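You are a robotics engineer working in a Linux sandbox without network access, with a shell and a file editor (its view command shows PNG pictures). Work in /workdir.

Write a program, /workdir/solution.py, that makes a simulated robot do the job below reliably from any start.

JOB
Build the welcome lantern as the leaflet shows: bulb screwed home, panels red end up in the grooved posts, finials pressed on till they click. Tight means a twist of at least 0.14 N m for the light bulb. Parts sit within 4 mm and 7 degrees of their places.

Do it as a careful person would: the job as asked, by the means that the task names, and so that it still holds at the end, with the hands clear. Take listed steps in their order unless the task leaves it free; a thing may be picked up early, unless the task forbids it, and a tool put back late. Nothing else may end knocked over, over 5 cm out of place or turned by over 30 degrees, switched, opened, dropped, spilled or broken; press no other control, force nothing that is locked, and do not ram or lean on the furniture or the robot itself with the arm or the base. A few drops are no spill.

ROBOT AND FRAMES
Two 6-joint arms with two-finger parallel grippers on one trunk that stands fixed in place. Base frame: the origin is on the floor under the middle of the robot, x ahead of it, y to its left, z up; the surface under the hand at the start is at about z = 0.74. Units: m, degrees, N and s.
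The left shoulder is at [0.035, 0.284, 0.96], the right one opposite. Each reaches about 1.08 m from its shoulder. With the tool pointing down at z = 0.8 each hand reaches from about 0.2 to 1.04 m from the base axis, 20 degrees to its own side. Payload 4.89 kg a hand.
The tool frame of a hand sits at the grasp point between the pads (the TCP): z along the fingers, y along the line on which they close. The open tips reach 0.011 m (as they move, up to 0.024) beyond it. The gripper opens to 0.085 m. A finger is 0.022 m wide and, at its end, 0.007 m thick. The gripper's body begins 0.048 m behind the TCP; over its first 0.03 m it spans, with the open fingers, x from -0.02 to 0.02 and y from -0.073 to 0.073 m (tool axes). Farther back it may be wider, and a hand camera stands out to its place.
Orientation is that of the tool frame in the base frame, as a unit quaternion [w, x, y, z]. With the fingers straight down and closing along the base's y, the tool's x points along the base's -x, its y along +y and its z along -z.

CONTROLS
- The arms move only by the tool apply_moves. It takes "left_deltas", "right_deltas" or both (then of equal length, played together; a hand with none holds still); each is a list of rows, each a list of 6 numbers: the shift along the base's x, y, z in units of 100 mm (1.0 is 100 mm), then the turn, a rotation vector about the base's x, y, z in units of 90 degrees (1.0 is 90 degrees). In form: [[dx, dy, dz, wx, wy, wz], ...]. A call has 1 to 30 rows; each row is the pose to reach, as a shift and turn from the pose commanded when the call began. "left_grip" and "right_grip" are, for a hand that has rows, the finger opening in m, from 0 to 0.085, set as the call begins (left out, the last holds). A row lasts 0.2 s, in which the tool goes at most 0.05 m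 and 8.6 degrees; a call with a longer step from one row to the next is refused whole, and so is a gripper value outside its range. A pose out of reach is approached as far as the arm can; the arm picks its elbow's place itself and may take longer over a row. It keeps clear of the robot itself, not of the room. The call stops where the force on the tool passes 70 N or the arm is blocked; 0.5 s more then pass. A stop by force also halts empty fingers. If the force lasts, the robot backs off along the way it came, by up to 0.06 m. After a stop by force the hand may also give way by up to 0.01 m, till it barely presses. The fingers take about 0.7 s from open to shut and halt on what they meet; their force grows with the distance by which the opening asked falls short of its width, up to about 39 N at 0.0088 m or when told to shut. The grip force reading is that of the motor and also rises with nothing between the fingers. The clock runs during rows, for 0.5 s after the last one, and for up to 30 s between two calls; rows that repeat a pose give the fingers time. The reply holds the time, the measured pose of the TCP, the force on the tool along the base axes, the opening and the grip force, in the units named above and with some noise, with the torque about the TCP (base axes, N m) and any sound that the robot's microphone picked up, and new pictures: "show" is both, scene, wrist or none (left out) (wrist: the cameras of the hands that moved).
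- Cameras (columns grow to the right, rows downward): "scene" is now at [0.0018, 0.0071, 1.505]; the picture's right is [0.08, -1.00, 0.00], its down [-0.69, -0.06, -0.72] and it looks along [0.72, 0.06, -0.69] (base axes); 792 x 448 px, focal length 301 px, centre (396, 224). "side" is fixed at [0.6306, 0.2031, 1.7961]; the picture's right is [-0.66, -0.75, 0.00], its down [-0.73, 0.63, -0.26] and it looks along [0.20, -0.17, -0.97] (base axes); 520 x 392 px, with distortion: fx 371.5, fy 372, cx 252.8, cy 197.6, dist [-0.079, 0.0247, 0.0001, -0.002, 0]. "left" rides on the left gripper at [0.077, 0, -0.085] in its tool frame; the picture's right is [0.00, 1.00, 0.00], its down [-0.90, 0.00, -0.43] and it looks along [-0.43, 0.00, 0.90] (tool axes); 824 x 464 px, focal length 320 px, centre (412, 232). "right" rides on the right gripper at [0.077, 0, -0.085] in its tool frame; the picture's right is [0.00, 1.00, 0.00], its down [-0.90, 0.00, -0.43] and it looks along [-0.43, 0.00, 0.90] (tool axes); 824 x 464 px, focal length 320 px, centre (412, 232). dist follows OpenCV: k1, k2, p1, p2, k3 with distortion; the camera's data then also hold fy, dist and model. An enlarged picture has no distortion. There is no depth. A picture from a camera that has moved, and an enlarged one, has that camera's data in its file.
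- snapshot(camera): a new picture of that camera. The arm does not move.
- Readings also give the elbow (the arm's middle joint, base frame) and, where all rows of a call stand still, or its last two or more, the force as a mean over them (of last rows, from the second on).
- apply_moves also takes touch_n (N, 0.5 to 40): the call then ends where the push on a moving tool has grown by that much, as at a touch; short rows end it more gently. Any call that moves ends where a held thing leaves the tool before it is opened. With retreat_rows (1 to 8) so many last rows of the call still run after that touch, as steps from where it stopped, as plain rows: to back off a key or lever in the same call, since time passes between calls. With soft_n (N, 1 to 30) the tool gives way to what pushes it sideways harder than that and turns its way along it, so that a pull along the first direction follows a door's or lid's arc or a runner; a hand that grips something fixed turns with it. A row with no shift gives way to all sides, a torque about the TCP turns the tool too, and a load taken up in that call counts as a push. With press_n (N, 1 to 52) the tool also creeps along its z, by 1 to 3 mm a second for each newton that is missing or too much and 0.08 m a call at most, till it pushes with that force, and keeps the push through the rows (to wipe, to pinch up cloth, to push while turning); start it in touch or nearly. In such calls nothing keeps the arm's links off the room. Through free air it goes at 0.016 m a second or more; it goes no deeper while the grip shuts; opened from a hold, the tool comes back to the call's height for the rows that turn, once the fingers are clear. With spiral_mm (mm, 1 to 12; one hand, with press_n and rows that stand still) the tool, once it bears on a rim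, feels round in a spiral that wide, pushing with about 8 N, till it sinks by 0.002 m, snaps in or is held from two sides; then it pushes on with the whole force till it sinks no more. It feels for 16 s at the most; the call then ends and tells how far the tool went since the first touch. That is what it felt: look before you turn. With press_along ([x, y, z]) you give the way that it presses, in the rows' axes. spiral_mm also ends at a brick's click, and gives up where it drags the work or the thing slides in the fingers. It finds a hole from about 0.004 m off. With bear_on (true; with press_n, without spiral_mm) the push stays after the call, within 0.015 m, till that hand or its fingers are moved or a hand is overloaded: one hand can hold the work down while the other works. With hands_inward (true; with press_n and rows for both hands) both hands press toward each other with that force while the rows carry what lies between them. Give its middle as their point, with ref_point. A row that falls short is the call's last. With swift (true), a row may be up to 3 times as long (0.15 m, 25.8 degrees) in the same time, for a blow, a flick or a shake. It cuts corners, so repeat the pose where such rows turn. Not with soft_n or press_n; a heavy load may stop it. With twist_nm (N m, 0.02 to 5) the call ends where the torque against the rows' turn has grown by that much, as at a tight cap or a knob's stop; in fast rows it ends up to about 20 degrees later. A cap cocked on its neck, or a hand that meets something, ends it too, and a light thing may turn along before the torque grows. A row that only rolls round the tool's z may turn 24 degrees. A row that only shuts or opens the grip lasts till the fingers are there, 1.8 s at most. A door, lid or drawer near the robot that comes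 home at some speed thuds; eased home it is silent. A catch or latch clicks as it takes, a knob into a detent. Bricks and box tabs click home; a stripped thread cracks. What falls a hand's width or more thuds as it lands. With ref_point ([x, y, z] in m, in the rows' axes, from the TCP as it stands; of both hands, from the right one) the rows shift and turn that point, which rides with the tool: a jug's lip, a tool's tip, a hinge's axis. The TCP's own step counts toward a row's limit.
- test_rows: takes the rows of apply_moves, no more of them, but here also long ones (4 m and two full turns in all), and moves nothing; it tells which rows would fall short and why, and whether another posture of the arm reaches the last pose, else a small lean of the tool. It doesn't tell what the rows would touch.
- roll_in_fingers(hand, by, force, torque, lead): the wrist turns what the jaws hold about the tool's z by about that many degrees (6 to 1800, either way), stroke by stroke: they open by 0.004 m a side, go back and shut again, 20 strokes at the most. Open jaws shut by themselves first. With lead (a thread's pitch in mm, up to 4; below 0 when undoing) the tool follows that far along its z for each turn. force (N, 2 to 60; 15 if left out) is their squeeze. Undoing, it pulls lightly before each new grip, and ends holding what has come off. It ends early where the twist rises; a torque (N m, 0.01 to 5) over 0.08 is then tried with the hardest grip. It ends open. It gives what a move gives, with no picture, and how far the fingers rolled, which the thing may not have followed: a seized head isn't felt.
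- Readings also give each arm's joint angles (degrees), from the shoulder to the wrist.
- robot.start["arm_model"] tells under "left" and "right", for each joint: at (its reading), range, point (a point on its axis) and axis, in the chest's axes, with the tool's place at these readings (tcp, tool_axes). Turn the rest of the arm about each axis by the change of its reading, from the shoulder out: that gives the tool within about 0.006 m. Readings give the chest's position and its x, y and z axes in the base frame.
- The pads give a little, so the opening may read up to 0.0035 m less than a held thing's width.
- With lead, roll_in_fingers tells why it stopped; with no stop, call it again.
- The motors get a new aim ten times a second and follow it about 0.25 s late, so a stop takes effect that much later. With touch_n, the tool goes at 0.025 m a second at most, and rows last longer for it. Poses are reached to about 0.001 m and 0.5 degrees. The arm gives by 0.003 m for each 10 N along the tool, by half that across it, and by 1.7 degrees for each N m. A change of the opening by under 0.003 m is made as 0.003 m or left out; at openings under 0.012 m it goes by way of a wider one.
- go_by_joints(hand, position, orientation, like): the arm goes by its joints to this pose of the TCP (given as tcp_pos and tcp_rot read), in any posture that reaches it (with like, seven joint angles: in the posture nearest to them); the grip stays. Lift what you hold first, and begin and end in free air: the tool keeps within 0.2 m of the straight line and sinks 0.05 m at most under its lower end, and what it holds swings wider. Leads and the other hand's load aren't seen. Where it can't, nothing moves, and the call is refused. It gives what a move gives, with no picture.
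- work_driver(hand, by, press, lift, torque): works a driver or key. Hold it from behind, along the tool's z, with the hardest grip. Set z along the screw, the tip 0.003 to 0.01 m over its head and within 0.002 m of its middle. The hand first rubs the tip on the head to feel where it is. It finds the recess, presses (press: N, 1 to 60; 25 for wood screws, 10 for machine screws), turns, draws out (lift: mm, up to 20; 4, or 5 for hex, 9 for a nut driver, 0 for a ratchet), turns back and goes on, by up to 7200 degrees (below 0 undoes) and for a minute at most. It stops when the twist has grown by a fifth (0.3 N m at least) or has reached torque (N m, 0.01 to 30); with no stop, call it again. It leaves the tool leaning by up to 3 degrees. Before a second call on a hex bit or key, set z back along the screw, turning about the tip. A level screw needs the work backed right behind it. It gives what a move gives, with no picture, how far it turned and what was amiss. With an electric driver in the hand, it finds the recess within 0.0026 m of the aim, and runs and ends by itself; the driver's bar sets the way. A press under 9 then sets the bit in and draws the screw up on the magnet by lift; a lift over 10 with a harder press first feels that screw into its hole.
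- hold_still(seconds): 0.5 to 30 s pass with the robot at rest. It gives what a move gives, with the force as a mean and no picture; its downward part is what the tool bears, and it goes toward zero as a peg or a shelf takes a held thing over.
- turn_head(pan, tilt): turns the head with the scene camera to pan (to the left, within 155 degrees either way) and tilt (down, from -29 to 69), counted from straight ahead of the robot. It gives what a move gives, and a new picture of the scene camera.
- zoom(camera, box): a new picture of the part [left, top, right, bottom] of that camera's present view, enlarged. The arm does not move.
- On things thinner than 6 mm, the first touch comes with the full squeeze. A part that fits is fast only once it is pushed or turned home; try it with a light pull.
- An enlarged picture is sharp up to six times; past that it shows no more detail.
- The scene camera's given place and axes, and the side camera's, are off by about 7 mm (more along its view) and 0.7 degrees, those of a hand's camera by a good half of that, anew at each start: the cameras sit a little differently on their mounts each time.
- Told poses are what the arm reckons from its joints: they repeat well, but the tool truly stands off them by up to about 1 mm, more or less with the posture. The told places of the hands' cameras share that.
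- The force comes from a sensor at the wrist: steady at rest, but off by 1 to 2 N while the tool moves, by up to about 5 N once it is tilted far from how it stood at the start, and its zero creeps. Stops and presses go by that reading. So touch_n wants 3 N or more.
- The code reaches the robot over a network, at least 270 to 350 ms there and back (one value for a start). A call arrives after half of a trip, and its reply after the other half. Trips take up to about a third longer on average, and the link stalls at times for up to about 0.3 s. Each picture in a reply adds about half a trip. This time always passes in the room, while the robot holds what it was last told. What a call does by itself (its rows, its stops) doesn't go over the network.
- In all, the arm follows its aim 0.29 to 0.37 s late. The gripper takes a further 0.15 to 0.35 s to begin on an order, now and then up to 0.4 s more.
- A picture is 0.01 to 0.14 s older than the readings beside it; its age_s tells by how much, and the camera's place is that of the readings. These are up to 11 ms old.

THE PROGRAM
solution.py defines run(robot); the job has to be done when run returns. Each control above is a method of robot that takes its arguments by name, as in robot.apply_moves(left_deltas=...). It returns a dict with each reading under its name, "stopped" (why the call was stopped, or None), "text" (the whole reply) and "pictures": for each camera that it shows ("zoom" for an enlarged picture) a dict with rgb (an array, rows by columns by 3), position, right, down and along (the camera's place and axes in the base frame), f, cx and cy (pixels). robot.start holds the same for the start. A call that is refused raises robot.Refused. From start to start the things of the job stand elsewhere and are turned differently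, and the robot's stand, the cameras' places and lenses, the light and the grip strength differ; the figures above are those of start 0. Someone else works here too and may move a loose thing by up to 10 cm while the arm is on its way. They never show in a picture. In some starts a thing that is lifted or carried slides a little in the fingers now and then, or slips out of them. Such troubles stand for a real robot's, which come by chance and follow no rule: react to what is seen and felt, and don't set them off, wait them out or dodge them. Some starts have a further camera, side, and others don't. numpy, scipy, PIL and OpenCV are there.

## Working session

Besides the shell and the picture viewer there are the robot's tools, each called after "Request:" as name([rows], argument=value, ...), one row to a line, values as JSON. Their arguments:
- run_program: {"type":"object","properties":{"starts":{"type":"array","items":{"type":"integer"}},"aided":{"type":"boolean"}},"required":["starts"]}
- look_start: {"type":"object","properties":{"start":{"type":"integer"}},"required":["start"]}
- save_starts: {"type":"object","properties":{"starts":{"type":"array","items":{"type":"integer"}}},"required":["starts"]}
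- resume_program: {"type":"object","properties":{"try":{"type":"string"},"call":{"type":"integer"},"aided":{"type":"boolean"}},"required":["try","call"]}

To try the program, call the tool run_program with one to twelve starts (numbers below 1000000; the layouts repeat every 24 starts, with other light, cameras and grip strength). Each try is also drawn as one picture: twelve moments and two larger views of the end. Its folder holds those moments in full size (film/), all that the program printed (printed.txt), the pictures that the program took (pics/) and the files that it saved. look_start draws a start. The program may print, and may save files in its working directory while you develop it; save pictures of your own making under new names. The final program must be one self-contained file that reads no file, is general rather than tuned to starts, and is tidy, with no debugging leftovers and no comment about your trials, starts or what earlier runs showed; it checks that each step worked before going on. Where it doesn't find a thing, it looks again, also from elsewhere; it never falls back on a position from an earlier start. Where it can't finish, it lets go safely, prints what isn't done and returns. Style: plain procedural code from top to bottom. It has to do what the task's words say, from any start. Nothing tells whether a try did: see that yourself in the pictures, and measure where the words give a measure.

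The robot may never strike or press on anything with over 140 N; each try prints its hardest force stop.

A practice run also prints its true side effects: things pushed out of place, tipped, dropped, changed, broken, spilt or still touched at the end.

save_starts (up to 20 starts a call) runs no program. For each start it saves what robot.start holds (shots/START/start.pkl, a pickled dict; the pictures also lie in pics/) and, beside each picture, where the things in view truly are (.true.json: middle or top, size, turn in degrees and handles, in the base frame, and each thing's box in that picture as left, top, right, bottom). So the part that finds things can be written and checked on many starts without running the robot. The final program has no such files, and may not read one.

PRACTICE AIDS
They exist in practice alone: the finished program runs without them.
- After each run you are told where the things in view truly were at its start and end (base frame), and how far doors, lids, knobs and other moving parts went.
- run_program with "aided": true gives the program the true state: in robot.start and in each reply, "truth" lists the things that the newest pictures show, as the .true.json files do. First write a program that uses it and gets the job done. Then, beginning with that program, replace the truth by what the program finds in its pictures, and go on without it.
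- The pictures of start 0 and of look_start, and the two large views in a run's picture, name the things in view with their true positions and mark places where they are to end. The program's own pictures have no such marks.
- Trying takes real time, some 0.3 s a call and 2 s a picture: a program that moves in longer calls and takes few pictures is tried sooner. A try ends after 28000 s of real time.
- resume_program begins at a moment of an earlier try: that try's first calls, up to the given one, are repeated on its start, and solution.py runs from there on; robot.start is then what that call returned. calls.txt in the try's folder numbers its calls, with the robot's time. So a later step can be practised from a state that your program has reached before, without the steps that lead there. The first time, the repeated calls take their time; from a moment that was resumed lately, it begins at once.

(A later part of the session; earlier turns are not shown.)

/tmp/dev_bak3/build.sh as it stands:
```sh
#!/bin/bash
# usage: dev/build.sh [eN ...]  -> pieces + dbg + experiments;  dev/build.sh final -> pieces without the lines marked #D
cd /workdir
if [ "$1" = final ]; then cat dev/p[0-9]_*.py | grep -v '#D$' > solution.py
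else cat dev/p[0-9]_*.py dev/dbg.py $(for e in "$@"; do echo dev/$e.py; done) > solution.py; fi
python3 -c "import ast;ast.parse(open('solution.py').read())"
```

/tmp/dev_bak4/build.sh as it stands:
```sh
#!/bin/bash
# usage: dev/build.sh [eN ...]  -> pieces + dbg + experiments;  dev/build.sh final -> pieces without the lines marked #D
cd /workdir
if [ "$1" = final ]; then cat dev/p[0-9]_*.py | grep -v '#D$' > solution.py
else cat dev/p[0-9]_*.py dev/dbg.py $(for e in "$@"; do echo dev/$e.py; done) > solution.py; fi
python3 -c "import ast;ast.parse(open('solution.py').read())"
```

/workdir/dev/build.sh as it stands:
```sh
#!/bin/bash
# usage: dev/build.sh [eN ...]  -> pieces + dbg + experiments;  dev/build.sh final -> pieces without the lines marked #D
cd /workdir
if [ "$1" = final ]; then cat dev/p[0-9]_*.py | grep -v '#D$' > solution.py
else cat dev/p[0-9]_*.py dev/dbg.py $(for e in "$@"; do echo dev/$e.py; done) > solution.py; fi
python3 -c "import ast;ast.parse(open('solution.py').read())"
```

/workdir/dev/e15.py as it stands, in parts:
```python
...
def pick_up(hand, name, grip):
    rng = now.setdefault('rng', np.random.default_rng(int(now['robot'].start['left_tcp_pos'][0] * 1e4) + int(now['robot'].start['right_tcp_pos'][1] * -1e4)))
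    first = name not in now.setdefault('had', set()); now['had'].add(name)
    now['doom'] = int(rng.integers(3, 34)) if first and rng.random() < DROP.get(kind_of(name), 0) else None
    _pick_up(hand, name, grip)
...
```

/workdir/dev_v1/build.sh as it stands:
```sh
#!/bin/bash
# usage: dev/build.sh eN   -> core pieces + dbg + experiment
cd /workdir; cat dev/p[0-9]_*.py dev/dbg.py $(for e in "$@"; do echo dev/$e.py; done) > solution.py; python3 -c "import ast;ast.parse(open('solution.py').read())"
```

```bash
cd /workdir && sed -i "s/^DROP = .*/DROP = {'panel': 0.3, 'post': 0.3, 'frame': 0.3, 'bulb': 0.3, 'ring': 0.3, 'finial': 0.5}/; s/rng.integers(3, 34)/rng.integers(6, 36)/" dev/e15.py && dev/build.sh e15
```

```text
(no output)
```

Request:
run_program(starts=[36,37,38,39,40,41,42,43,44,45,46,47], aided=true)

```text
start 36: the program ran to its end; ended at 3221 s after 1120 calls; force stops 0; side effects: wl finial4 on the floor; picture: runs/037_start36/film.png
truly, at the start (base frame, m): lantern base middle [0.789, -0.055, 0.768], turned -79.0 degrees; brass ring middle [0.983, -0.052, 0.747], turned -8.0 degrees; grooved post middle [0.891, 0.315, 0.828], turned -97.0 degrees; silk panel middle [0.872, -0.22, 0.809], turned 13.0 degrees; grooved post middle [0.885, 0.265, 0.828], turned -7.0 degrees; silk panel middle [0.883, -0.268, 0.809], turned 13.0 degrees; grooved post middle [0.879, 0.215, 0.828], turned -97.0 degrees; silk panel middle [0.894, -0.317, 0.809], turned 13.0 degrees; grooved post middle [0.873, 0.166, 0.828], turned 83.0 degrees; silk panel middle [0.904, -0.36, 0.809], turned 13.0 degrees; top frame middle [0.69, 0.288, 0.758], turned -107.0 degrees; light bulb middle [0.982, 0.207, 0.756], turned -107.0 degrees; brass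 finial middle [0.784, 0.065, 0.749], turned -80.0 degrees; brass finial middle [0.689, -0.235, 0.749], turned 166.0 degrees; brass finial middle [0.736, -0.269, 0.749], turned -105.0 degrees; brass finial middle [0.644, -0.226, 0.749], turned 76.0 degrees
truly, at the end (base frame, m): lantern base middle [0.71, 0.001, 0.768], turned -80.0 degrees; brass ring middle [0.711, 0.001, 0.777], turned -21.0 degrees; grooved post middle [0.665, -0.063, 0.836], turned 10.0 degrees; silk panel middle [0.72, -0.053, 0.834], turned 10.0 degrees; grooved post middle [0.755, 0.064, 0.836], turned -171.0 degrees; silk panel middle [0.702, 0.055, 0.834], turned 10.0 degrees; grooved post middle [0.774, -0.044, 0.836], turned 100.0 degrees; silk panel middle [0.764, 0.011, 0.834], turned -80.0 degrees; grooved post middle [0.647, 0.045, 0.836], turned -81.0 degrees; silk panel middle [0.656, -0.009, 0.834], turned 100.0 degrees; top frame middle [0.71, 0.0, 0.904], turned -80.0 degrees; light bulb middle [0.71, 0.001, 0.815], turned 132.0 degrees; brass finial middle [0.647, 0.045, 0.921], turned -98.0 degrees; brass finial middle [0.665, -0.063, 0.921], turned -157.0 degrees; brass finial middle [0.774, -0.044, 0.921], turned 52.0 degrees; brass finial middle [0.774, -0.292, 0.009], turned 80.0 degrees
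post 2: the post slipped out of the fingers
panel 3: the panel was dropped for practice
panel 3: the panel is not where it was seen
finial 2: the finial was dropped for practice
finial 3: the finial was dropped for practice
finial 3: the finial slipped out of the fingers
finial 4: the finial is not where it was seen
finial 4: the finial is not where it was seen
finial 4: the finial is not where it was seen
finial 4: the finial is not where it was seen
finial 4: the finial is not where it was seen
finial 4: the finial is not where it was seen
finial 4: the finial is not where it was seen
finial 4: the finial is not where it was seen
Not done: finial 4

start 37: the program ran to its end; ended at 2117 s after 826 calls; force stops 0; side effects: none; picture: runs/037_start37/film.png
truly, at the start (base frame, m): lantern base middle [0.881, 0.085, 0.768], turned -10.0 degrees; brass ring middle [0.689, -0.043, 0.747], turned -151.0 degrees; grooved post middle [0.952, 0.499, 0.828], turned -98.0 degrees; silk panel middle [0.911, -0.126, 0.809], turned 8.0 degrees; grooved post middle [0.945, 0.449, 0.828], turned -8.0 degrees; silk panel middle [0.918, -0.175, 0.809], turned 8.0 degrees; grooved post middle [0.938, 0.4, 0.828], turned -98.0 degrees; silk panel middle [0.926, -0.225, 0.809], turned 8.0 degrees; grooved post middle [0.931, 0.35, 0.828], turned 82.0 degrees; silk panel middle [0.932, -0.269, 0.809], turned 8.0 degrees; top frame middle [0.703, 0.332, 0.758], turned -78.0 degrees; light bulb middle [0.976, 0.26, 0.756], turned 60.0 degrees; brass finial middle [0.672, 0.142, 0.749], turned -116.0 degrees; brass finial middle [1.005, -0.014, 0.749], turned -122.0 degrees; brass finial middle [0.751, -0.215, 0.749], turned -10.0 degrees; brass finial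 middle [0.862, -0.37, 0.749], turned -99.0 degrees
truly, at the end (base frame, m): lantern base middle [0.71, 0.0, 0.768], turned -10.0 degrees; brass ring middle [0.711, -0.001, 0.777], turned -161.0 degrees; grooved post middle [0.646, -0.045, 0.836], turned -10.0 degrees; silk panel middle [0.7, -0.055, 0.834], turned -10.0 degrees; grooved post middle [0.665, 0.064, 0.836], turned -100.0 degrees; silk panel middle [0.764, -0.01, 0.834], turned 80.0 degrees; grooved post middle [0.774, 0.044, 0.836], turned 168.0 degrees; silk panel middle [0.656, 0.009, 0.834], turned 80.0 degrees; grooved post middle [0.755, -0.064, 0.836], turned 80.0 degrees; silk panel middle [0.72, 0.054, 0.834], turned -10.0 degrees; top frame middle [0.709, 0.0, 0.904], turned -100.0 degrees; light bulb middle [0.71, 0.0, 0.815], turned 30.0 degrees; brass finial middle [0.665, 0.064, 0.921], turned 128.0 degrees; brass finial middle [0.646, -0.045, 0.921], turned 5.0 degrees; brass finial middle [0.774, 0.044, 0.921], turned -150.0 degrees; brass finial middle [0.755, -0.064, 0.921], turned -162.0 degrees
panel 2: the panel was dropped for practice
panel 2: no free way for the left hand
panel 2: apply_moves was refused: row 1 steps farther than a row can; nothing moved
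search: the left hand fell short of its goal
search: a pose is out of reach
search: a pose is out of reach
search: a pose is out of reach
search: a pose is out of reach
search: a pose is out of reach
search: a pose is out of reach
search: a pose is out of reach
search: a pose is out of reach
search: a pose is out of reach
search: a pose is out of reach
search: a pose is out of reach
search: a pose is out of reach
search: a pose is out of reach
search: a pose is out of reach
search: a pose is out of reach
search: a pose is out of reach
search: a pose is out of reach
search: a pose is out of reach
search: a pose is out of reach
search: a pose is out of reach
search: a pose is out of reach
search: a pose is out of reach
search: a pose is out of reach
search: a pose is out of reach
search: a pose is out of reach
search: a pose is out of reach
The lantern is built.

start 38: the program ran to its end; ended at 1362 s after 406 calls; force stops 0; side effects: none; picture: runs/037_start38/film.png
truly, at the start (base frame, m): lantern base middle [0.857, 0.028, 0.768], turned 90.0 degrees; brass ring middle [0.67, -0.131, 0.747], turned 97.0 degrees; grooved post middle [0.971, 0.378, 0.828], turned -100.0 degrees; silk panel middle [0.889, -0.198, 0.809], turned 25.0 degrees; grooved post middle [0.963, 0.329, 0.828], turned -10.0 degrees; silk panel middle [0.91, -0.243, 0.809], turned 25.0 degrees; grooved post middle [0.954, 0.28, 0.828], turned -100.0 degrees; silk panel middle [0.931, -0.289, 0.809], turned 25.0 degrees; grooved post middle [0.946, 0.231, 0.828], turned 80.0 degrees; silk panel middle [0.949, -0.329, 0.809], turned 25.0 degrees; top frame middle [0.729, 0.309, 0.758], turned -90.0 degrees; light bulb middle [0.652, 0.11, 0.756], turned -165.0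 degrees; brass finial middle [0.832, -0.088, 0.749], turned -107.0 degrees; brass finial middle [0.788, -0.165, 0.749], turned 47.0 degrees; brass finial middle [0.736, -0.175, 0.752], turned -109.0 degrees; brass finial middle [0.624, -0.317, 0.749], turned -103.0 degrees
truly, at the end (base frame, m): lantern base middle [0.71, 0.0, 0.768], turned 97.0 degrees; brass ring middle [0.711, 0.0, 0.777], turned 141.0 degrees; grooved post middle [0.971, 0.378, 0.828], turned -100.0 degrees; silk panel middle [0.889, -0.198, 0.809], turned 25.0 degrees; grooved post middle [0.963, 0.329, 0.828], turned -10.0 degrees; silk panel middle [0.91, -0.243, 0.809], turned 25.0 degrees; grooved post middle [0.954, 0.28, 0.828], turned -100.0 degrees; silk panel middle [0.931, -0.289, 0.809], turned 25.0 degrees; grooved post middle [0.946, 0.231, 0.828], turned 80.0 degrees; silk panel middle [0.949, -0.329, 0.809], turned 25.0 degrees; top frame middle [0.729, 0.309, 0.758], turned -90.0 degrees; light bulb middle [0.685, 0.188, 0.746], turned 137.0 degrees; brass finial middle [0.832, -0.088, 0.749], turned -107.0 degrees; brass finial middle [0.788, -0.165, 0.749], turned 47.0 degrees; brass finial middle [0.736, -0.175, 0.752], turned -109.0 degrees; brass finial middle [0.624, -0.317, 0.749], turned -103.0 degrees
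base: the bulb was dropped for practice
bulb: the bulb stands on its head, where it cannot be taken safely
bulb: the bulb stands on its head, where it cannot be taken safely
bulb: the bulb stands on its head, where it cannot be taken safely
bulb: the bulb stands on its head, where it cannot be taken safely
bulb: the bulb stands on its head, where it cannot be taken safely
bulb: the bulb stands on its head, where it cannot be taken safely
bulb: the bulb stands on its head, where it cannot be taken safely
bulb: the bulb stands on its head, where it cannot be taken safely
bulb: the bulb stands on its head, where it cannot be taken safely
bulb: the bulb stands on its head, where it cannot be taken safely
bulb: the bulb stands on its head, where it cannot be taken safely
bulb: the bulb stands on its head, where it cannot be taken safely
Not done: frame, panel 1, panel 2, panel 3, panel 4, post 1, post 2, post 3, post 4, finial 1, finial 2, finial 3, finial 4, bulb

start 39: the program ran to its end; ended at 3103 s after 1108 calls; force stops 0; side effects: none; picture: runs/037_start39/film.png
truly, at the start (base frame, m): lantern base middle [0.805, 0.129, 0.768], turned -172.0 degrees; brass ring middle [0.652, 0.229, 0.747], turned 24.0 degrees; grooved post middle [0.866, 0.536, 0.828], turned -72.0 degrees; silk panel middle [0.814, -0.138, 0.809], turned 0.0 degrees; grooved post middle [0.881, 0.488, 0.828], turned 18.0 degrees; silk panel middle [0.814, -0.188, 0.809], turned 0.0 degrees; grooved post middle [0.897, 0.441, 0.828], turned -72.0 degrees; silk panel middle [0.814, -0.238, 0.809], turned 0.0 degrees; grooved post middle [0.912, 0.393, 0.828], turned 108.0 degrees; silk panel middle [0.814, -0.282, 0.809], turned 0.0 degrees; top frame middle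 [0.714, 0.392, 0.758], turned -82.0 degrees; light bulb middle [0.979, 0.24, 0.756], turned -81.0 degrees; brass finial middle [0.686, 0.159, 0.749], turned 69.0 degrees; brass finial middle [0.961, -0.033, 0.749], turned -116.0 degrees; brass finial middle [0.839, -0.052, 0.749], turned -91.0 degrees; brass finial middle [1.015, -0.138, 0.749], turned -79.0 degrees
truly, at the end (base frame, m): lantern base middle [0.701, 0.0, 0.768], turned -174.0 degrees; brass ring middle [0.701, 0.0, 0.777], turned 4.0 degrees; grooved post middle [0.761, -0.049, 0.836], turned 97.0 degrees; silk panel middle [0.706, -0.055, 0.834], turned 6.0 degrees; grooved post middle [0.749, 0.061, 0.836], turned -174.0 degrees; silk panel middle [0.694, 0.054, 0.834], turned 6.0 degrees; grooved post middle [0.64, 0.048, 0.836], turned -84.0 degrees; silk panel middle [0.754, 0.005, 0.834], turned 97.0 degrees; grooved post middle [0.652, -0.061, 0.836], turned 6.0 degrees; silk panel middle [0.646, -0.007, 0.834], turned 97.0 degrees; top frame middle [0.701, 0.0, 0.904], turned -84.0 degrees; light bulb middle [0.701, 0.0, 0.815], turned 137.0 degrees; brass finial middle [0.64, 0.048, 0.921], turned -10.0 degrees; brass finial middle [0.652, -0.061, 0.921], turned 7.0 degrees; brass finial middle [0.749, 0.061, 0.921], turned -144.0 degrees; brass finial middle [0.761, -0.049, 0.921], turned -140.0 degrees
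base: the base is not where it was seen
bulb: the bulb was dropped for practice
post 1: the post was dropped for practice
post 1: the post slipped out of the fingers
post 1: the post cannot be brought to its place
post 4: the post was dropped for practice
panel 4: the panel was dropped for practice
finial 1: the finial was dropped for practice
finial 2: the finial slipped out of the fingers
finial 3: the finial is not where it was seen
finial 4: the finial is not where it was seen
finial 4: the finial is not where it was seen
The lantern is built.

start 40: the program ran to its end; ended at 3630 s after 1230 calls; force stops 0; side effects: wl finial2 on the floor; picture: runs/037_start40/film.png
truly, at the start (base frame, m): lantern base middle [0.782, 0.05, 0.768], turned -115.0 degrees; brass ring middle [0.697, -0.107, 0.747], turned 103.0 degrees; grooved post middle [0.936, 0.435, 0.828], turned -84.0 degrees; silk panel middle [0.926, -0.154, 0.809], turned -25.0 degrees; grooved post middle [0.941, 0.385, 0.828], turned 6.0 degrees; silk panel middle [0.905, -0.2, 0.809], turned -25.0 degrees; grooved post middle [0.947, 0.335, 0.828], turned -84.0 degrees; silk panel middle [0.885, -0.245, 0.809], turned -25.0 degrees; grooved post middle [0.952, 0.286, 0.828], turned 96.0 degrees; silk panel middle [0.866, -0.286, 0.809], turned -25.0 degrees; top frame middle [0.799, 0.282, 0.758], turned -94.0 degrees; light bulb middle [0.947, 0.031, 0.756], turned 113.0 degrees; brass finial middle [0.599, 0.102, 0.749], turned -146.0 degrees; brass finial middle [0.631, -0.014, 0.749], turned -2.0 degrees; brass finial middle [0.621, -0.247, 0.752], turned -107.0 degrees; brass finial middle [0.685, -0.219, 0.749], turned 9.0 degrees
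truly, at the end (base frame, m): lantern base middle [0.71, 0.0, 0.768], turned -118.0 degrees; brass ring middle [0.71, 0.0, 0.777], turned 76.0 degrees; grooved post middle [0.636, -0.023, 0.836], turned -27.0 degrees; silk panel middle [0.736, 0.048, 0.834], turned -27.0 degrees; grooved post middle [0.733, -0.074, 0.836], turned 62.0 degrees; silk panel middle [0.759, -0.025, 0.834], turned 62.0 degrees; grooved post middle [0.687, 0.074, 0.836], turned -119.0 degrees; silk panel middle [0.661, 0.026, 0.834], turned 62.0 degrees; grooved post middle [0.784, 0.023, 0.836], turned 152.0 degrees; silk panel middle [0.686, -0.048, 0.834], turned -28.0 degrees; top frame middle [0.71, 0.001, 0.904], turned -118.0 degrees; light bulb middle [0.71, 0.0, 0.815], turned 168.0 degrees; brass finial middle [0.636, -0.023, 0.921], turned -148.0 degrees; brass finial middle [0.143, 0.173, 0.009], turned 29.0 degrees; brass finial middle [0.733, -0.074, 0.921], turned -89.0 degrees; brass finial middle [0.784, 0.022, 0.921], turned -135.0 degrees
base: the ring was dropped for practice
base: the finial was dropped for practice
post 3: the post was dropped for practice
panel 1: the panel was dropped for practice
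panel 1: the panel is not where it was seen
finial 4: the finial is not where it was seen
finial 4: the finial is not where it was seen
finial 4: the finial is not where it was seen
finial 4: the finial is not where it was seen
finial 4: the finial is not where it was seen
finial 4: the finial is not where it was seen
finial 4: the finial is not where it was seen
finial 4: the finial is not where it was seen
finial 4: the finial is out of reach
finial 4: the finial is not where it was seen
finial 4: the finial is not where it was seen
finial 4: the finial is not where it was seen
Not done: finial 4

start 41: the program ran to its end; ended at 2288 s after 860 calls; force stops 0; side effects: none; picture: runs/037_start41/film.png
truly, at the start (base frame, m): lantern base middle [0.822, 0.046, 0.768], turned 86.0 degrees; brass ring middle [0.654, -0.076, 0.747], turned -93.0 degrees; grooved post middle [0.874, 0.377, 0.828], turned -85.0 degrees; silk panel middle [0.926, -0.155, 0.809], turned -4.0 degrees; grooved post middle [0.878, 0.327, 0.828], turned 5.0 degrees; silk panel middle [0.923, -0.205, 0.809], turned -4.0 degrees; grooved post middle [0.882, 0.278, 0.828], turned -85.0 degrees; silk panel middle [0.92, -0.255, 0.809], turned -4.0 degrees; grooved post middle [0.886, 0.228, 0.828], turned 95.0 degrees; silk panel middle [0.917, -0.299, 0.809], turned -4.0 degrees; top frame middle [0.689, 0.281, 0.758], turned -111.0 degrees; light bulb middle [0.985, 0.118, 0.756], turned -86.0 degrees; brass finial middle [0.699, -0.011, 0.749], turned -43.0 degrees; brass finial middle [0.932, -0.064, 0.749], turned 33.0 degrees; brass finial middle [0.783, -0.214, 0.749], turned 13.0 degrees; brass finial middle [0.813, -0.315, 0.749], turned -154.0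 degrees
truly, at the end (base frame, m): lantern base middle [0.71, 0.0, 0.768], turned 96.0 degrees; brass ring middle [0.71, 0.0, 0.777], turned -42.0 degrees; grooved post middle [0.661, -0.06, 0.836], turned 6.0 degrees; silk panel middle [0.715, -0.055, 0.834], turned 6.0 degrees; grooved post middle [0.758, 0.059, 0.836], turned -174.0 degrees; silk panel middle [0.704, 0.054, 0.834], turned 6.0 degrees; grooved post middle [0.65, 0.049, 0.836], turned -85.0 degrees; silk panel middle [0.765, 0.005, 0.834], turned 96.0 degrees; grooved post middle [0.771, -0.049, 0.836], turned 96.0 degrees; silk panel middle [0.656, -0.006, 0.834], turned 96.0 degrees; top frame middle [0.71, 0.0, 0.904], turned -84.0 degrees; light bulb middle [0.71, 0.0, 0.815], turned 154.0 degrees; brass finial middle [0.65, 0.049, 0.921], turned -10.0 degrees; brass finial middle [0.771, -0.049, 0.921], turned -139.0 degrees; brass finial middle [0.661, -0.06, 0.921], turned -24.0 degrees; brass finial middle [0.758, 0.059, 0.921], turned -28.0 degrees
ring: the ring is not where it was seen
post 2: the post was dropped for practice
post 3: the post was dropped for practice
finial 1: the finial was dropped for practice
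finial 4: the finial cannot be brought to its place
finial 4: the finial cannot be brought to its place
finial 4: the finial cannot be brought to its place
The lantern is built.

start 42: the program ran to its end; ended at 2198 s after 805 calls; force stops 0; side effects: none; picture: runs/037_start42/film.png
truly, at the start (base frame, m): lantern base middle [0.791, 0.049, 0.768], turned -87.0 degrees; brass ring middle [0.642, 0.198, 0.747], turned -83.0 degrees; grooved post middle [0.952, 0.477, 0.828], turned -115.0 degrees; silk panel middle [0.884, -0.094, 0.809], turned 3.0 degrees; grooved post middle [0.931, 0.432, 0.828], turned -25.0 degrees; silk panel middle [0.886, -0.144, 0.809], turned 3.0 degrees; grooved post middle [0.91, 0.386, 0.828], turned -115.0 degrees; silk panel middle [0.889, -0.194, 0.809], turned 3.0 degrees; grooved post middle [0.889, 0.341, 0.828], turned 65.0 degrees; silk panel middle [0.891, -0.238, 0.809], turned 3.0 degrees; top frame middle [0.722, 0.344, 0.758], turned -87.0 degrees; light bulb middle [0.94, 0.125, 0.756], turned -117.0 degrees; brass finial middle [0.734, -0.12, 0.749], turned -65.0 degrees; brass finial middle [0.647, -0.011, 0.749], turned -68.0 degrees; brass finial middle [0.682, -0.195, 0.752], turned -104.0 degrees; brass finial middle [0.647, -0.303, 0.749], turned -80.0 degrees
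truly, at the end (base frame, m): lantern base middle [0.709, 0.0, 0.768], turned -84.0 degrees; brass ring middle [0.709, 0.0, 0.777], turned -126.0 degrees; grooved post middle [0.77, -0.049, 0.836], turned 96.0 degrees; silk panel middle [0.704, 0.054, 0.834], turned 6.0 degrees; grooved post middle [0.758, 0.06, 0.836], turned -174.0 degrees; silk panel middle [0.716, -0.055, 0.834], turned 6.0 degrees; grooved post middle [0.649, 0.049, 0.836], turned -84.0 degrees; silk panel middle [0.765, 0.006, 0.834], turned 96.0 degrees; grooved post middle [0.66, -0.06, 0.836], turned 4.0 degrees; silk panel middle [0.655, -0.006, 0.834], turned 96.0 degrees; top frame middle [0.709, 0.0, 0.904], turned -84.0 degrees; light bulb middle [0.709, 0.0, 0.815], turned -142.0 degrees; brass finial middle [0.66, -0.06, 0.921], turned -67.0 degrees; brass finial middle [0.649, 0.049, 0.921], turned -40.0 degrees; brass finial middle [0.77, -0.049, 0.921], turned -95.0 degrees; brass finial middle [0.758, 0.06, 0.921], turned -136.0 degrees
panel 4: the panel was dropped for practice
finial 4: the finial was dropped for practice
The lantern is built.

start 43: the program ran to its end; ended at 1837 s after 723 calls; force stops 0; side effects: none; picture: runs/037_start43/film.png
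truly, at the start (base frame, m): lantern base middle [0.875, 0.047, 0.768], turned -95.0 degrees; brass ring middle [0.729, 0.108, 0.747], turned 138.0 degrees; grooved post middle [0.91, 0.5, 0.828], turned -98.0 degrees; silk panel middle [0.798, -0.095, 0.809], turned 9.0 degrees; grooved post middle [0.903, 0.451, 0.828], turned -8.0 degrees; silk panel middle [0.806, -0.145, 0.809], turned 9.0 degrees; grooved post middle [0.896, 0.401, 0.828], turned -98.0 degrees; silk panel middle [0.814, -0.194, 0.809], turned 9.0 degrees; grooved post middle [0.89, 0.352, 0.828], turned 82.0 degrees; silk panel middle [0.82, -0.238, 0.809], turned 9.0 degrees; top frame middle [0.725, 0.417, 0.758], turned -64.0 degrees; light bulb middle [0.915, 0.219, 0.756], turned 119.0 degrees; brass finial middle [0.699, -0.127, 0.749], turned 15.0 degrees; brass finial middle [0.717, -0.008, 0.749], turned -24.0 degrees; brass finial middle [0.619, -0.134, 0.752], turned -65.0 degrees; brass finial middle [0.744, -0.316, 0.749], turned 131.0 degrees
truly, at the end (base frame, m): lantern base middle [0.701, 0.041, 0.768], turned -82.0 degrees; brass ring middle [0.701, 0.041, 0.777], turned 69.0 degrees; grooved post middle [0.762, -0.006, 0.836], turned 98.0 degrees; silk panel middle [0.708, -0.013, 0.834], turned 8.0 degrees; grooved post middle [0.748, 0.102, 0.836], turned -173.0 degrees; silk panel middle [0.646, 0.034, 0.834], turned 98.0 degrees; grooved post middle [0.639, 0.087, 0.836], turned -82.0 degrees; silk panel middle [0.754, 0.048, 0.834], turned 98.0 degrees; grooved post middle [0.653, -0.021, 0.836], turned 8.0 degrees; silk panel middle [0.693, 0.095, 0.834], turned 8.0 degrees; top frame middle [0.7, 0.041, 0.904], turned -82.0 degrees; light bulb middle [0.701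, 0.041, 0.815], turned -179.0 degrees; brass finial middle [0.653, -0.021, 0.921], turned -16.0 degrees; brass finial middle [0.639, 0.087, 0.921], turned 157.0 degrees; brass finial middle [0.762, -0.006, 0.921], turned -52.0 degrees; brass finial middle [0.747, 0.102, 0.921], turned -157.0 degrees
post 2: the post was dropped for practice
post 2: the post does not sit in its place
post 2: the post has moved
The lantern is built.

start 44: the program ran to its end; ended at 2906 s after 1064 calls; force stops 0; side effects: none; picture: runs/037_start44/film.png
truly, at the start (base frame, m): lantern base middle [0.838, 0.049, 0.768], turned 174.0 degrees; brass ring middle [0.684, -0.268, 0.747], turned -63.0 degrees; grooved post middle [0.956, 0.449, 0.828], turned -116.0 degrees; silk panel middle [0.912, -0.128, 0.809], turned 6.0 degrees; grooved post middle [0.934, 0.404, 0.828], turned -26.0 degrees; silk panel middle [0.918, -0.177, 0.809], turned 6.0 degrees; grooved post middle [0.912, 0.359, 0.828], turned -116.0 degrees; silk panel middle [0.923, -0.227, 0.809], turned 6.0 degrees; grooved post middle [0.89, 0.314, 0.828], turned 64.0 degrees; silk panel middle [0.928, -0.271, 0.809], turned 6.0 degrees; top frame middle [0.678, 0.317, 0.758], turned -86.0 degrees; light bulb middle [0.701, 0.179, 0.756], turned 83.0 degrees; brass finial middle [0.653, 0.086, 0.749], turned 127.0 degrees; brass finial middle [0.712, -0.081, 0.749], turned 40.0 degrees; brass finial middle [0.67, -0.2, 0.749], turned -28.0 degrees; brass finial middle [0.688, -0.369, 0.749], turned 114.0 degrees
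truly, at the end (base frame, m): lantern base middle [0.71, -0.001, 0.768], turned 170.0 degrees; brass ring middle [0.711, 0.0, 0.777], turned -72.0 degrees; grooved post middle [0.754, -0.065, 0.836], turned 80.0 degrees; silk panel middle [0.701, -0.055, 0.834], turned -10.0 degrees; grooved post middle [0.774, 0.044, 0.836], turned 169.0 degrees; silk panel middle [0.764, -0.01, 0.834], turned -101.0 degrees; grooved post middle [0.666, 0.063, 0.836], turned -100.0 degrees; silk panel middle [0.657, 0.008, 0.834], turned 80.0 degrees; grooved post middle [0.647, -0.046, 0.836], turned -11.0 degrees; silk panel middle [0.719, 0.054, 0.834], turned -10.0 degrees; top frame middle [0.71, -0.001, 0.904], turned 170.0 degrees; light bulb middle [0.71, -0.001, 0.815], turned 118.0 degrees; brass finial middle [0.774, 0.044, 0.921], turned -66.0 degrees; brass finial middle [0.666, 0.063, 0.921], turned 3.0 degrees; brass finial middle [0.647, -0.046, 0.921], turned -144.0 degrees; brass finial middle [0.754, -0.065, 0.921], turned -159.0 degrees
base: the finial was dropped for practice
bulb: the bulb was dropped for practice
post 4: the post was dropped for practice
post 4: the post has moved
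panel 3: the panel was dropped for practice
panel 3: the panel is out of reach
panel 3: the panel is out of reach
panel 3: the panel is out of reach
panel 3: the panel is not where it was seen
frame: the frame was dropped for practice
The lantern is built.

start 45: the program ran to its end; ended at 3142 s after 1009 calls; force stops 0; side effects: wl panel2 on the floor; picture: runs/037_start45/film.png
truly, at the start (base frame, m): lantern base middle [0.858, 0.078, 0.768], turned 174.0 degrees; brass ring middle [0.716, 0.032, 0.747], turned -93.0 degrees; grooved post middle [0.959, 0.408, 0.828], turned -103.0 degrees; silk panel middle [0.915, -0.144, 0.809], turned 10.0 degrees; grooved post middle [0.947, 0.359, 0.828], turned -13.0 degrees; silk panel middle [0.923, -0.194, 0.809], turned 10.0 degrees; grooved post middle [0.936, 0.31, 0.828], turned -103.0 degrees; silk panel middle [0.932, -0.243, 0.809], turned 10.0 degrees; grooved post middle [0.925, 0.262, 0.828], turned 77.0 degrees; silk panel middle [0.939, -0.287, 0.809], turned 10.0 degrees; top frame middle [0.707, 0.301, 0.758], turned -96.0 degrees; light bulb middle [0.73, 0.161, 0.756], turned 69.0 degrees; brass finial middle [0.815, -0.089, 0.749], turned 33.0 degrees; brass finial middle [0.652, 0.0, 0.749], turned 7.0 degrees; brass finial middle [0.703, -0.162, 0.749], turned 83.0 degrees; brass finial middle [0.767, -0.336, 0.749], turned -3.0 degrees
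truly, at the end (base frame, m): lantern base middle [0.71, 0.0, 0.768], turned 168.0 degrees; brass ring middle [0.71, -0.001, 0.777], turned -140.0 degrees; grooved post middle [0.667, 0.065, 0.836], turned -101.0 degrees; silk panel middle [0.699, -0.054, 0.834], turned -11.0 degrees; grooved post middle [0.753, -0.065, 0.836], turned 77.0 degrees; silk panel middle [0.857, 0.15, 0.002], turned 13.0 degrees; grooved post middle [0.775, 0.043, 0.836], turned 168.0 degrees; silk panel middle [0.656, 0.01, 0.834], turned 78.0 degrees; grooved post middle [0.645, -0.043, 0.836], turned -12.0 degrees; silk panel middle [0.721, 0.054, 0.834], turned -11.0 degrees; top frame middle [0.706, 0.301, 0.758], turned -96.0 degrees; light bulb middle [0.71, 0.0, 0.815], turned 150.0 degrees; brass finial middle [0.815, -0.089, 0.749], turned 33.0 degrees; brass finial middle [0.799, 0.433, 0.749], turned 67.0 degrees; brass finial middle [0.703, -0.162, 0.749], turned 83.0 degrees; brass finial middle [0.767, -0.336, 0.749], turned -3.0 degrees
post 2: the post was dropped for practice
post 3: the post was dropped for practice
panel 2: the panel was dropped for practice
panel 2: the panel did not follow the fingers
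panel 2: the fallen panel is out of reach
panel 2: the fallen panel is out of reach
panel 2: the panel is out of reach
panel 2: the panel is not where it was seen
panel 2: the panel is not where it was seen
panel 2: the panel is not where it was seen
panel 2: the panel is not where it was seen
panel 2: the panel is not where it was seen
panel 2: the panel is not where it was seen
Not done: frame, panel 2, finial 1, finial 2, finial 3, finial 4

start 46: the program ran to its end; ended at 2048 s after 733 calls; force stops 0; side effects: none; picture: runs/037_start46/film.png
truly, at the start (base frame, m): lantern base middle [0.776, 0.069, 0.768], turned 106.0 degrees; brass ring middle [0.727, -0.107, 0.747], turned 4.0 degrees; grooved post middle [0.937, 0.417, 0.828], turned -91.0 degrees; silk panel middle [0.865, -0.193, 0.809], turned 24.0 degrees; grooved post middle [0.936, 0.367, 0.828], turned -1.0 degrees; silk panel middle [0.886, -0.239, 0.809], turned 24.0 degrees; grooved post middle [0.935, 0.317, 0.828], turned -91.0 degrees; silk panel middle [0.906, -0.285, 0.809], turned 24.0 degrees; grooved post middle [0.934, 0.267, 0.828], turned 89.0 degrees; silk panel middle [0.924, -0.325, 0.809], turned 24.0 degrees; top frame middle [0.736, 0.331, 0.758], turned -77.0 degrees; light bulb middle [0.947, 0.102, 0.756], turned -35.0 degrees; brass finial middle [0.648, -0.154, 0.749], turned 61.0 degrees; brass finial middle [0.81, -0.054, 0.749], turned -6.0 degrees; brass finial middle [0.681, -0.261, 0.752], turned -107.0 degrees; brass finial middle [0.623, -0.383, 0.749], turned -179.0 degrees
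truly, at the end (base frame, m): lantern base middle [0.709, 0.0, 0.768], turned 95.0 degrees; brass ring middle [0.709, 0.0, 0.777], turned -26.0 degrees; grooved post middle [0.659, -0.06, 0.836], turned 5.0 degrees; silk panel middle [0.714, -0.054, 0.834], turned 5.0 degrees; grooved post middle [0.649, 0.05, 0.836], turned -85.0 degrees; silk panel middle [0.704, 0.055, 0.834], turned 5.0 degrees; grooved post middle [0.759, 0.059, 0.836], turned -175.0 degrees; silk panel middle [0.764, 0.004, 0.834], turned 95.0 degrees; grooved post middle [0.769, -0.05, 0.836], turned 96.0 degrees; silk panel middle [0.654, -0.005, 0.834], turned 95.0 degrees; top frame middle [0.709, 0.0, 0.904], turned -85.0 degrees; light bulb middle [0.709, 0.0, 0.815], turned -174.0 degrees; brass finial middle [0.769, -0.05, 0.921], turned -159.0 degrees; brass finial middle [0.649, 0.05, 0.921], turned 2.0 degrees; brass finial middle [0.659, -0.059, 0.921], turned -89.0 degrees; brass finial middle [0.759, 0.059, 0.921], turned -161.0 degrees
post 4: the post was dropped for practice
post 4: the post is not where it was seen
finial 3: the finial was dropped for practice
The lantern is built.

start 47: the program ran to its end; ended at 2580 s after 960 calls; force stops 0; side effects: none; picture: runs/037_start47/film.png
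truly, at the start (base frame, m): lantern base middle [0.762, -0.002, 0.768], turned -49.0 degrees; brass ring middle [0.666, -0.202, 0.747], turned -12.0 degrees; grooved post middle [0.97, 0.371, 0.828], turned -104.0 degrees; silk panel middle [0.916, -0.273, 0.809], turned 4.0 degrees; grooved post middle [0.958, 0.323, 0.828], turned -14.0 degrees; silk panel middle [0.92, -0.323, 0.809], turned 4.0 degrees; grooved post middle [0.947, 0.274, 0.828], turned -104.0 degrees; silk panel middle [0.923, -0.373, 0.809], turned 4.0 degrees; grooved post middle [0.935, 0.225, 0.828], turned 76.0 degrees; silk panel middle [0.926, -0.417, 0.809], turned 4.0 degrees; top frame middle [0.677, 0.246, 0.758], turned -98.0 degrees; light bulb middle [0.987, 0.144, 0.756], turned 134.0 degrees; brass finial middle [0.872, -0.189, 0.749], turned 164.0 degrees; brass finial middle [0.738, -0.152, 0.749], turned -74.0 degrees; brass finial middle [0.638, -0.271, 0.752], turned -61.0 degrees; brass finial middle [0.708, -0.463, 0.749], turned 2.0 degrees
truly, at the end (base frame, m): lantern base middle [0.71, 0.0, 0.768], turned -55.0 degrees; brass ring middle [0.711, 0.0, 0.777], turned -1.0 degrees; grooved post middle [0.697, -0.077, 0.836], turned 35.0 degrees; silk panel middle [0.665, -0.032, 0.834], turned -55.0 degrees; grooved post middle [0.723, 0.077, 0.836], turned -145.0 degrees; silk panel middle [0.678, 0.045, 0.834], turned 35.0 degrees; grooved post middle [0.787, -0.013, 0.836], turned 126.0 degrees; silk panel middle [0.741, -0.045, 0.834], turned 35.0 degrees; grooved post middle [0.633, 0.013, 0.836], turned -54.0 degrees; silk panel middle [0.741, 0.026, 0.834], turned -54.0 degrees; top frame middle [0.71, 0.0, 0.904], turned -145.0 degrees; light bulb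 middle [0.71, 0.0, 0.815], turned 153.0 degrees; brass finial middle [0.787, -0.013, 0.921], turned 132.0 degrees; brass finial middle [0.697, -0.077, 0.921], turned 99.0 degrees; brass finial middle [0.633, 0.013, 0.921], turned -50.0 degrees; brass finial middle [0.723, 0.077, 0.921], turned 77.0 degrees
post 3: the post was dropped for practice
post 3: the post does not sit in its place
post 3: the post slipped out of the fingers
frame: the frame was dropped for practice
finial 1: the finial was dropped for practice
finial 2: the finial was dropped for practice
finial 3: the finial was dropped for practice
finial 4: the finial slipped out of the fingers
The lantern is built.
```

```bash
cd /workdir; F="cand \|still there\|STATE\|== search\|found\|seat p"; echo "## 37"; grep -n -A22 -m1 "^DROPPED" runs/037_start37/log.txt | grep -v "cand\|still\|found finial" | cut -c1-200; grep -n -B6 -A3 "no free way\|refused\|fell short" runs/037_start37/log.txt | grep -v "$F" | cut -c1-260; echo "## 36 40 38"; grep -H "^DROPPED\|^SLIP" runs/037_start{36,40,38}/log.txt | cut -c6-140
```

```text
## 37
176:DROPPED panel 2 at (0.725 0.085 1.062) yaw -8 lean 0>-77
177-TROUBLE panel 2 the panel was dropped for practice
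178-STATE 347 966.4
179-===== search 966.4
190-  found panel 2 (0.655 0.004 0.815) yaw -39 lean 90>-130 score 1.59 err [ 0  0 -1] yaw 140 tilt 90
195-===== panel 2 1010.7
196- 93 t1030 examine panel 2 left (0.655 0.004 0.815) yaw -40 lean 90>-130 share 0.85 err [ 0  0 -1] yaw 140 tilt 90
197- 94 t1037 examine panel 2 left (0.655 0.004 0.815) yaw -40 lean 90>-130 share 0.78 err [ 0  0 -1] yaw 140 tilt 90
198- 95 t1042 examine panel 2 left (0.655 0.004 0.815) yaw -39 lean 90>-130 share 0.86 err [ 0  0 -1] yaw 140 tilt 90
197- 94 t1037 examine panel 2 left (0.655 0.004 0.815) yaw -40 lean 90>-130 share 0.78 err [ 0  0 -1] yaw 140 tilt 90
198- 95 t1042 examine panel 2 left (0.655 0.004 0.815) yaw -39 lean 90>-130 share 0.86 err [ 0  0 -1] yaw 140 tilt 90
199- 96 t1046 examine panel 2 left (0.654 0.004 0.815) yaw -39 lean 90>-130 share 0.78 err [ 0  0 -1] yaw 140 tilt 90
200- 97 t1057 examine panel 2 left (0.655 0.004 0.815) yaw -39 lean 90>-130 share 0.91 err [ 0  0 -1] yaw 140 tilt 90
201-   grip panel 2 left (0.698 0.086 0.861) yaw 47 lean 25>122 [0.0005 0.0818]
202-   closed on panel 2 0.0045 31.2 [ 0.3 -0.3  0.6] off [ 0.0001 -0.0003 -0.0003]
203:TROUBLE panel 2 no free way for the left hand
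204-   set down panel 2 (0.655 0.004 0.815) yaw -39 lean 90>-130 left -0.0005
--
220-108 t1173 examine panel 2 left (0.655 0.005 0.816) yaw -40 lean 90>-130 share 0.92 err [0 1 0] yaw 140 tilt 90
221-   grip panel 2 left (0.698 0.087 0.862) yaw 47 lean 25>122 [0.0003 0.012 ]
222-   closed on panel 2 0.0045 31.2 [ 0.7 -0.8  0.6] off [0.0003 0.     0.    ]
223-   set down panel 2 (0.592 -0.214 0.742) yaw 0 lean 90>-90 left 0.0003
224-===== panel 2 1207.6
225-(0.462 -0.110 0.768) yaw 80 lean 90>170 (0.421 -0.580 1.100) yaw -0 lean 0>-63       > ["left hand out of reach, approached as far as the arm can: row 3 (row 3: the arm would meet the robot's body; short by 0.011 m and 0.0 degrees)"]
226:TROUBLE panel 2 apply_moves was refused: row 1 steps farther than a row can; nothing moved
227-(0.462 -0.110 0.768) yaw 81 lean 90>171 (0.421 -0.580 1.100) yaw -0 lean 0>-63       > ["left hand out of reach, approached as far as the arm can: row 1 (row 1: the arm would meet the robot's body; short by 0.008 m and 0.0 degrees)"]
228-(0.441 -0.078 0.859) yaw 80 lean 90>170 (0.421 -0.580 1.100) yaw -0 lean 0>-63       > ["left hand out of reach, approached as far as the arm can: row 5 (row 5: the arm would meet the robot's body; short by 0.012 m and 0.0 degrees)"]
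229-(0.441 -0.079 0.858) yaw 81 lean 90>171 (0.421 -0.580 1.100) yaw -0 lean 0>-63       > ["left hand out of reach, approached as far as the arm can: row 1 (row 1: the arm would meet the robot's body; short by 0.007 m and 0.0 degrees)"]
232-(0.441 -0.079 0.859) yaw 81 lean 90>171 (0.421 -0.580 1.100) yaw -0 lean 0>-63       > ["left hand out of reach, approached as far as the arm can: row 1 (row 1: the arm would meet the robot's body; short by 0.011 m and 1.0 degrees)"]
233:TROUBLE search the left hand fell short of its goal
236-TROUBLE search a pose is out of reach
## 36 40 38
037_start36/log.txt:SLIP post 2 at (0.862 0.157 0.939) yaw 65 lean 0>168 after 4.1 s
037_start36/log.txt:DROPPED panel 3 at (0.798 -0.266 0.976) yaw 29 lean 2>-70
037_start36/log.txt:DROPPED finial 2 at (0.734 0.415 0.792) yaw 160 lean 81>-177
037_start36/log.txt:DROPPED finial 3 at (0.659 0.051 0.949) yaw -50 lean 0>75
037_start36/log.txt:SLIP finial 3 at (0.667 -0.277 0.920) yaw -103 lean 82>-109 after 5.1 s
037_start40/log.txt:DROPPED ring at (0.710 -0.289 0.805) yaw 147 lean 0>52
037_start40/log.txt:DROPPED finial 1 at (0.644 -0.013 0.795) yaw -179 lean 84>178
037_start40/log.txt:DROPPED post 3 at (0.730 0.091 0.956) yaw -116 lean 1>-6
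037_start40/log.txt:DROPPED panel 1 at (0.769 -0.015 1.084) yaw 56 lean 0>24
037_start38/log.txt:DROPPED bulb at (0.696 0.166 0.794) yaw 111 lean 71>149
```

```bash
cd /workdir && F="cand \|still there\|STATE\|== search\|found finial\|seat p"; echo "## 45"; sed -n '/^DROPPED panel 2/,$p' runs/037_start45/log.txt | grep -v "$F" | cut -c1-170 | head -50; echo "## 41"; grep -B6 "cannot be brought" runs/037_start41/log.txt | grep "grip\|in-hand\|held\|examine" | cut -c1-170
```

```text
## 45
DROPPED panel 2 at (0.754 0.067 1.084) yaw -12 lean 0>117
      > apply_moves 1184.0 None ['heard: thud']
TROUBLE panel 2 the panel was dropped for practice
  found panel 2 (0.742 0.224 0.767) yaw -8 lean 79>81 score 1.62 err [0 0 2] yaw -9 tilt 80
===== panel 2 1237.5
118 t1258 examine panel 2 left (0.742 0.224 0.767) yaw -9 lean 79>81 share 0.83 err [0 0 2] yaw -9 tilt 80
119 t1262 examine panel 2 left (0.742 0.224 0.765) yaw -9 lean 80>81 share 0.87 err [0 0 1] yaw -9 tilt 80
   shove panel 2 left (0.664 0.199 0.768) yaw -15 lean 15>165 [ 0.036 -0.021  0.   ] went [ 0.036 -0.022 -0.001] None [-0.5 -0.5  0.4]
  found panel 2 (0.765 0.216 0.742) yaw 170 lean 90>80 score 1.71 err [0 1 0] yaw -10 tilt 90
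===== panel 2 1327.1
126 t1348 examine panel 2 left (0.765 0.216 0.742) yaw 170 lean 90>80 share 0.96 err [0 0 0] yaw -10 tilt 90
127 t1352 examine panel 2 left (0.765 0.216 0.742) yaw 170 lean 90>80 share 0.85 err [1 1 1] yaw -10 tilt 90
   stroke left [76.894, 0.209, 0.14] 5 of 19 [150.0, 0.186, 0.14] [0.6 1.2 3.8]
128 t1371 dragged left (0.686 0.190 0.742) yaw -130 lean 90>140 share 0.90 err [0 0 0] yaw 49 tilt 90
   stroke left [136.246, 0.19, 0.138] 5 of 14 [165.0, 0.126, 0.15] [1.3 0.  4. ]
129 t1386 dragged left (0.612 0.176 0.742) yaw -106 lean 90>164 share 0.88 err [1 0 0] yaw 74 tilt 90
   stroke right [160.628, 0.129, 0.151] 5 of 9 [-180.0, 0.066, 0.15] [ 1.4 -0.7  4.4]
130 t1414 dragged right (0.554 0.160 0.742) yaw -95 lean 90>175 share 0.90 err [0 0 0] yaw 85 tilt 90
   stroke left [171.68, 0.073, 0.151] 5 of 5 [-180.0, 0.026, 0.16] [0.9 0.3 4.5]
      > apply_moves 1438.9 None ['heard: thud, thud, thud']
131 t1439 dragged left (0.520 0.180 0.742) yaw -89 lean 90>-179 share 0.23 err [-115  236  -92] yaw -11 tilt 0
TROUBLE panel 2 the panel did not follow the fingers
  found panel 2 (0.677 0.034 0.742) yaw -102 lean 89>168 score 0.86 err [ 40  74 -94] yaw -11 tilt 0
===== panel 2 1492.4
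138 t1514 examine panel 2 left (0.666 0.036 0.742) yaw -102 lean 89>168 share 0.64 err [ 30  76 -94] yaw -11 tilt 0
139 t1519 examine panel 2 left (0.663 0.035 0.741) yaw -101 lean 90>169 share 0.54 err [ 27  77 -93] yaw -11 tilt 0
TROUBLE panel 2 the fallen panel is out of reach
===== panel 3 1570.8
146 t1582 examine panel 3 right (0.939 -0.284 0.873) yaw 10 lean 3>100 share 0.87 err [0 0 0] yaw 10 tilt 3
147 t1586 examine panel 3 right (0.939 -0.284 0.873) yaw 10 lean 3>100 share 0.90 err [0 0 0] yaw 10 tilt 3
148 t1590 examine panel 3 right (0.939 -0.284 0.873) yaw 10 lean 3>100 share 0.86 err [0 0 0] yaw 10 tilt 3
   grip panel 3 right (0.937 -0.285 0.875) yaw 10 lean 8>170 [0.0003 0.005 ]
   closed on panel 3 0.0043 27.9 [-0.3 -0.9  0.3] off [ 0.0002 -0.     -0.0002]
152 t1615 held panel 3 left (0.720 0.054 1.053) yaw -11 lean 1>-31 share 0.82 err [ 0 -1  0] yaw -11 tilt 1
    in-hand [-0.3 -0.4  0.1] [-0.3  0.6 -0.3] base [ 1.1 -0.8] cam [-0.8 -0.1  0.6] share 0.82
   lowered panel 3 left 0.0006 [ 0.4 -0.6  1.2] side [-0.2  0.3  0.6]
153 t1639 seated panel 3 left (0.722 0.055 0.898) yaw -11 lean 0>37 share 0.91 err [1 1 0] yaw -11 tilt 0
154 t1639 seated panel 3 right (0.721 0.054 0.899) yaw -11 lean 0>-97 share 0.78 err [0 0 1] yaw -11 tilt 0
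===== panel 4 1639.3
155 t1649 examine panel 4 right (0.932 -0.246 0.873) yaw 10 lean 3>-80 share 0.87 err [-1  0  0] yaw 10 tilt 3
156 t1654 examine panel 4 right (0.932 -0.246 0.873) yaw 10 lean 3>-80 share 0.91 err [0 0 0] yaw 10 tilt 3
157 t1658 examine panel 4 right (0.932 -0.246 0.873) yaw 10 lean 3>-80 share 0.85 err [0 0 0] yaw 10 tilt 3
   grip panel 4 right (0.931 -0.246 0.875) yaw 10 lean 8>-150 [0.0002 0.0149]
   closed on panel 4 0.0043 28.7 [-0.3 -0.3  0.6] off [-0.0002 -0.0002  0.0001]
161 t1684 held panel 4 left (0.656 0.011 1.054) yaw 79 lean 0>21 share 0.80 err [0 0 0] yaw 79 tilt 0
    in-hand [-0.1 -0.  -0.3] [-0.1  0.1 -0.2] base [-0.1  0.3] cam [-0.7 -0.6  0.2] share 0.79
   lowered panel 4 left 0.0003 [-0.2 -0.3  0.7] side [-0.3 -0.4  0.3]
162 t1708 seated panel 4 left (0.656 0.010 0.898) yaw 79 lean 0>116 share 0.92 err [0 0 0] yaw 78 tilt 0
163 t1708 seated panel 4 right (0.656 0.010 0.898) yaw 79 lean 0>18 share 0.78 err [0 0 0] yaw 78 tilt 0
===== panel 2 1708.0
## 41
182 t1830 examine finial 4 right (0.803 -0.323 0.746) yaw 78 lean 80>23 share 0.92 err [ 0  0 -1] yaw -88 tilt 81
   grip finial 4 right (0.822 -0.315 0.770) yaw 23 lean 23>23 [5.000e-04 7.055e-01]
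186 t1857 held finial 4 left (0.756 0.061 0.930) yaw -9 lean 5>-18 share 0.70 err [-1  0 -1] yaw 179 tilt 1
    in-hand [ 1.7 -0.5 -2.9] [ 0.3  5.  -0.6] base [-3.5  0.2] cam [-2.3  0.8  1.1] share 0.76
195 t1950 examine finial 4 right (0.803 -0.325 0.747) yaw 92 lean 82>27 share 0.86 err [ 0  0 -1] yaw -83 tilt 81
   grip finial 4 right (0.822 -0.315 0.770) yaw 27 lean 23>27 [9.0000e-04 1.2569e+00]
199 t1974 held finial 4 left (0.758 0.062 0.930) yaw -11 lean 6>-22 share 0.78 err [ 0 -1  0] yaw 177 tilt 2
    in-hand [ 0.  -0.4 -1.6] [1.7 6.6 0.6] base [-1.9 -0.9] cam [-1.   0.7  1.4] share 0.69
208 t2069 examine finial 4 right (0.802 -0.325 0.747) yaw -26 lean 81>28 share 0.89 err [ 0  0 -1] yaw -83 tilt 81
   grip finial 4 right (0.820 -0.315 0.770) yaw 28 lean 23>28 [0.0005 0.164 ]
212 t2096 held finial 4 left (0.758 0.062 0.930) yaw -42 lean 3>-36 share 0.71 err [-2  1  0] yaw 175 tilt 1
    in-hand [ 1.1  0.1 -2.2] [2.3 3.3 2.1] base [-2.4 -0.4] cam [-1.8  0.2  1. ] share 0.76
```

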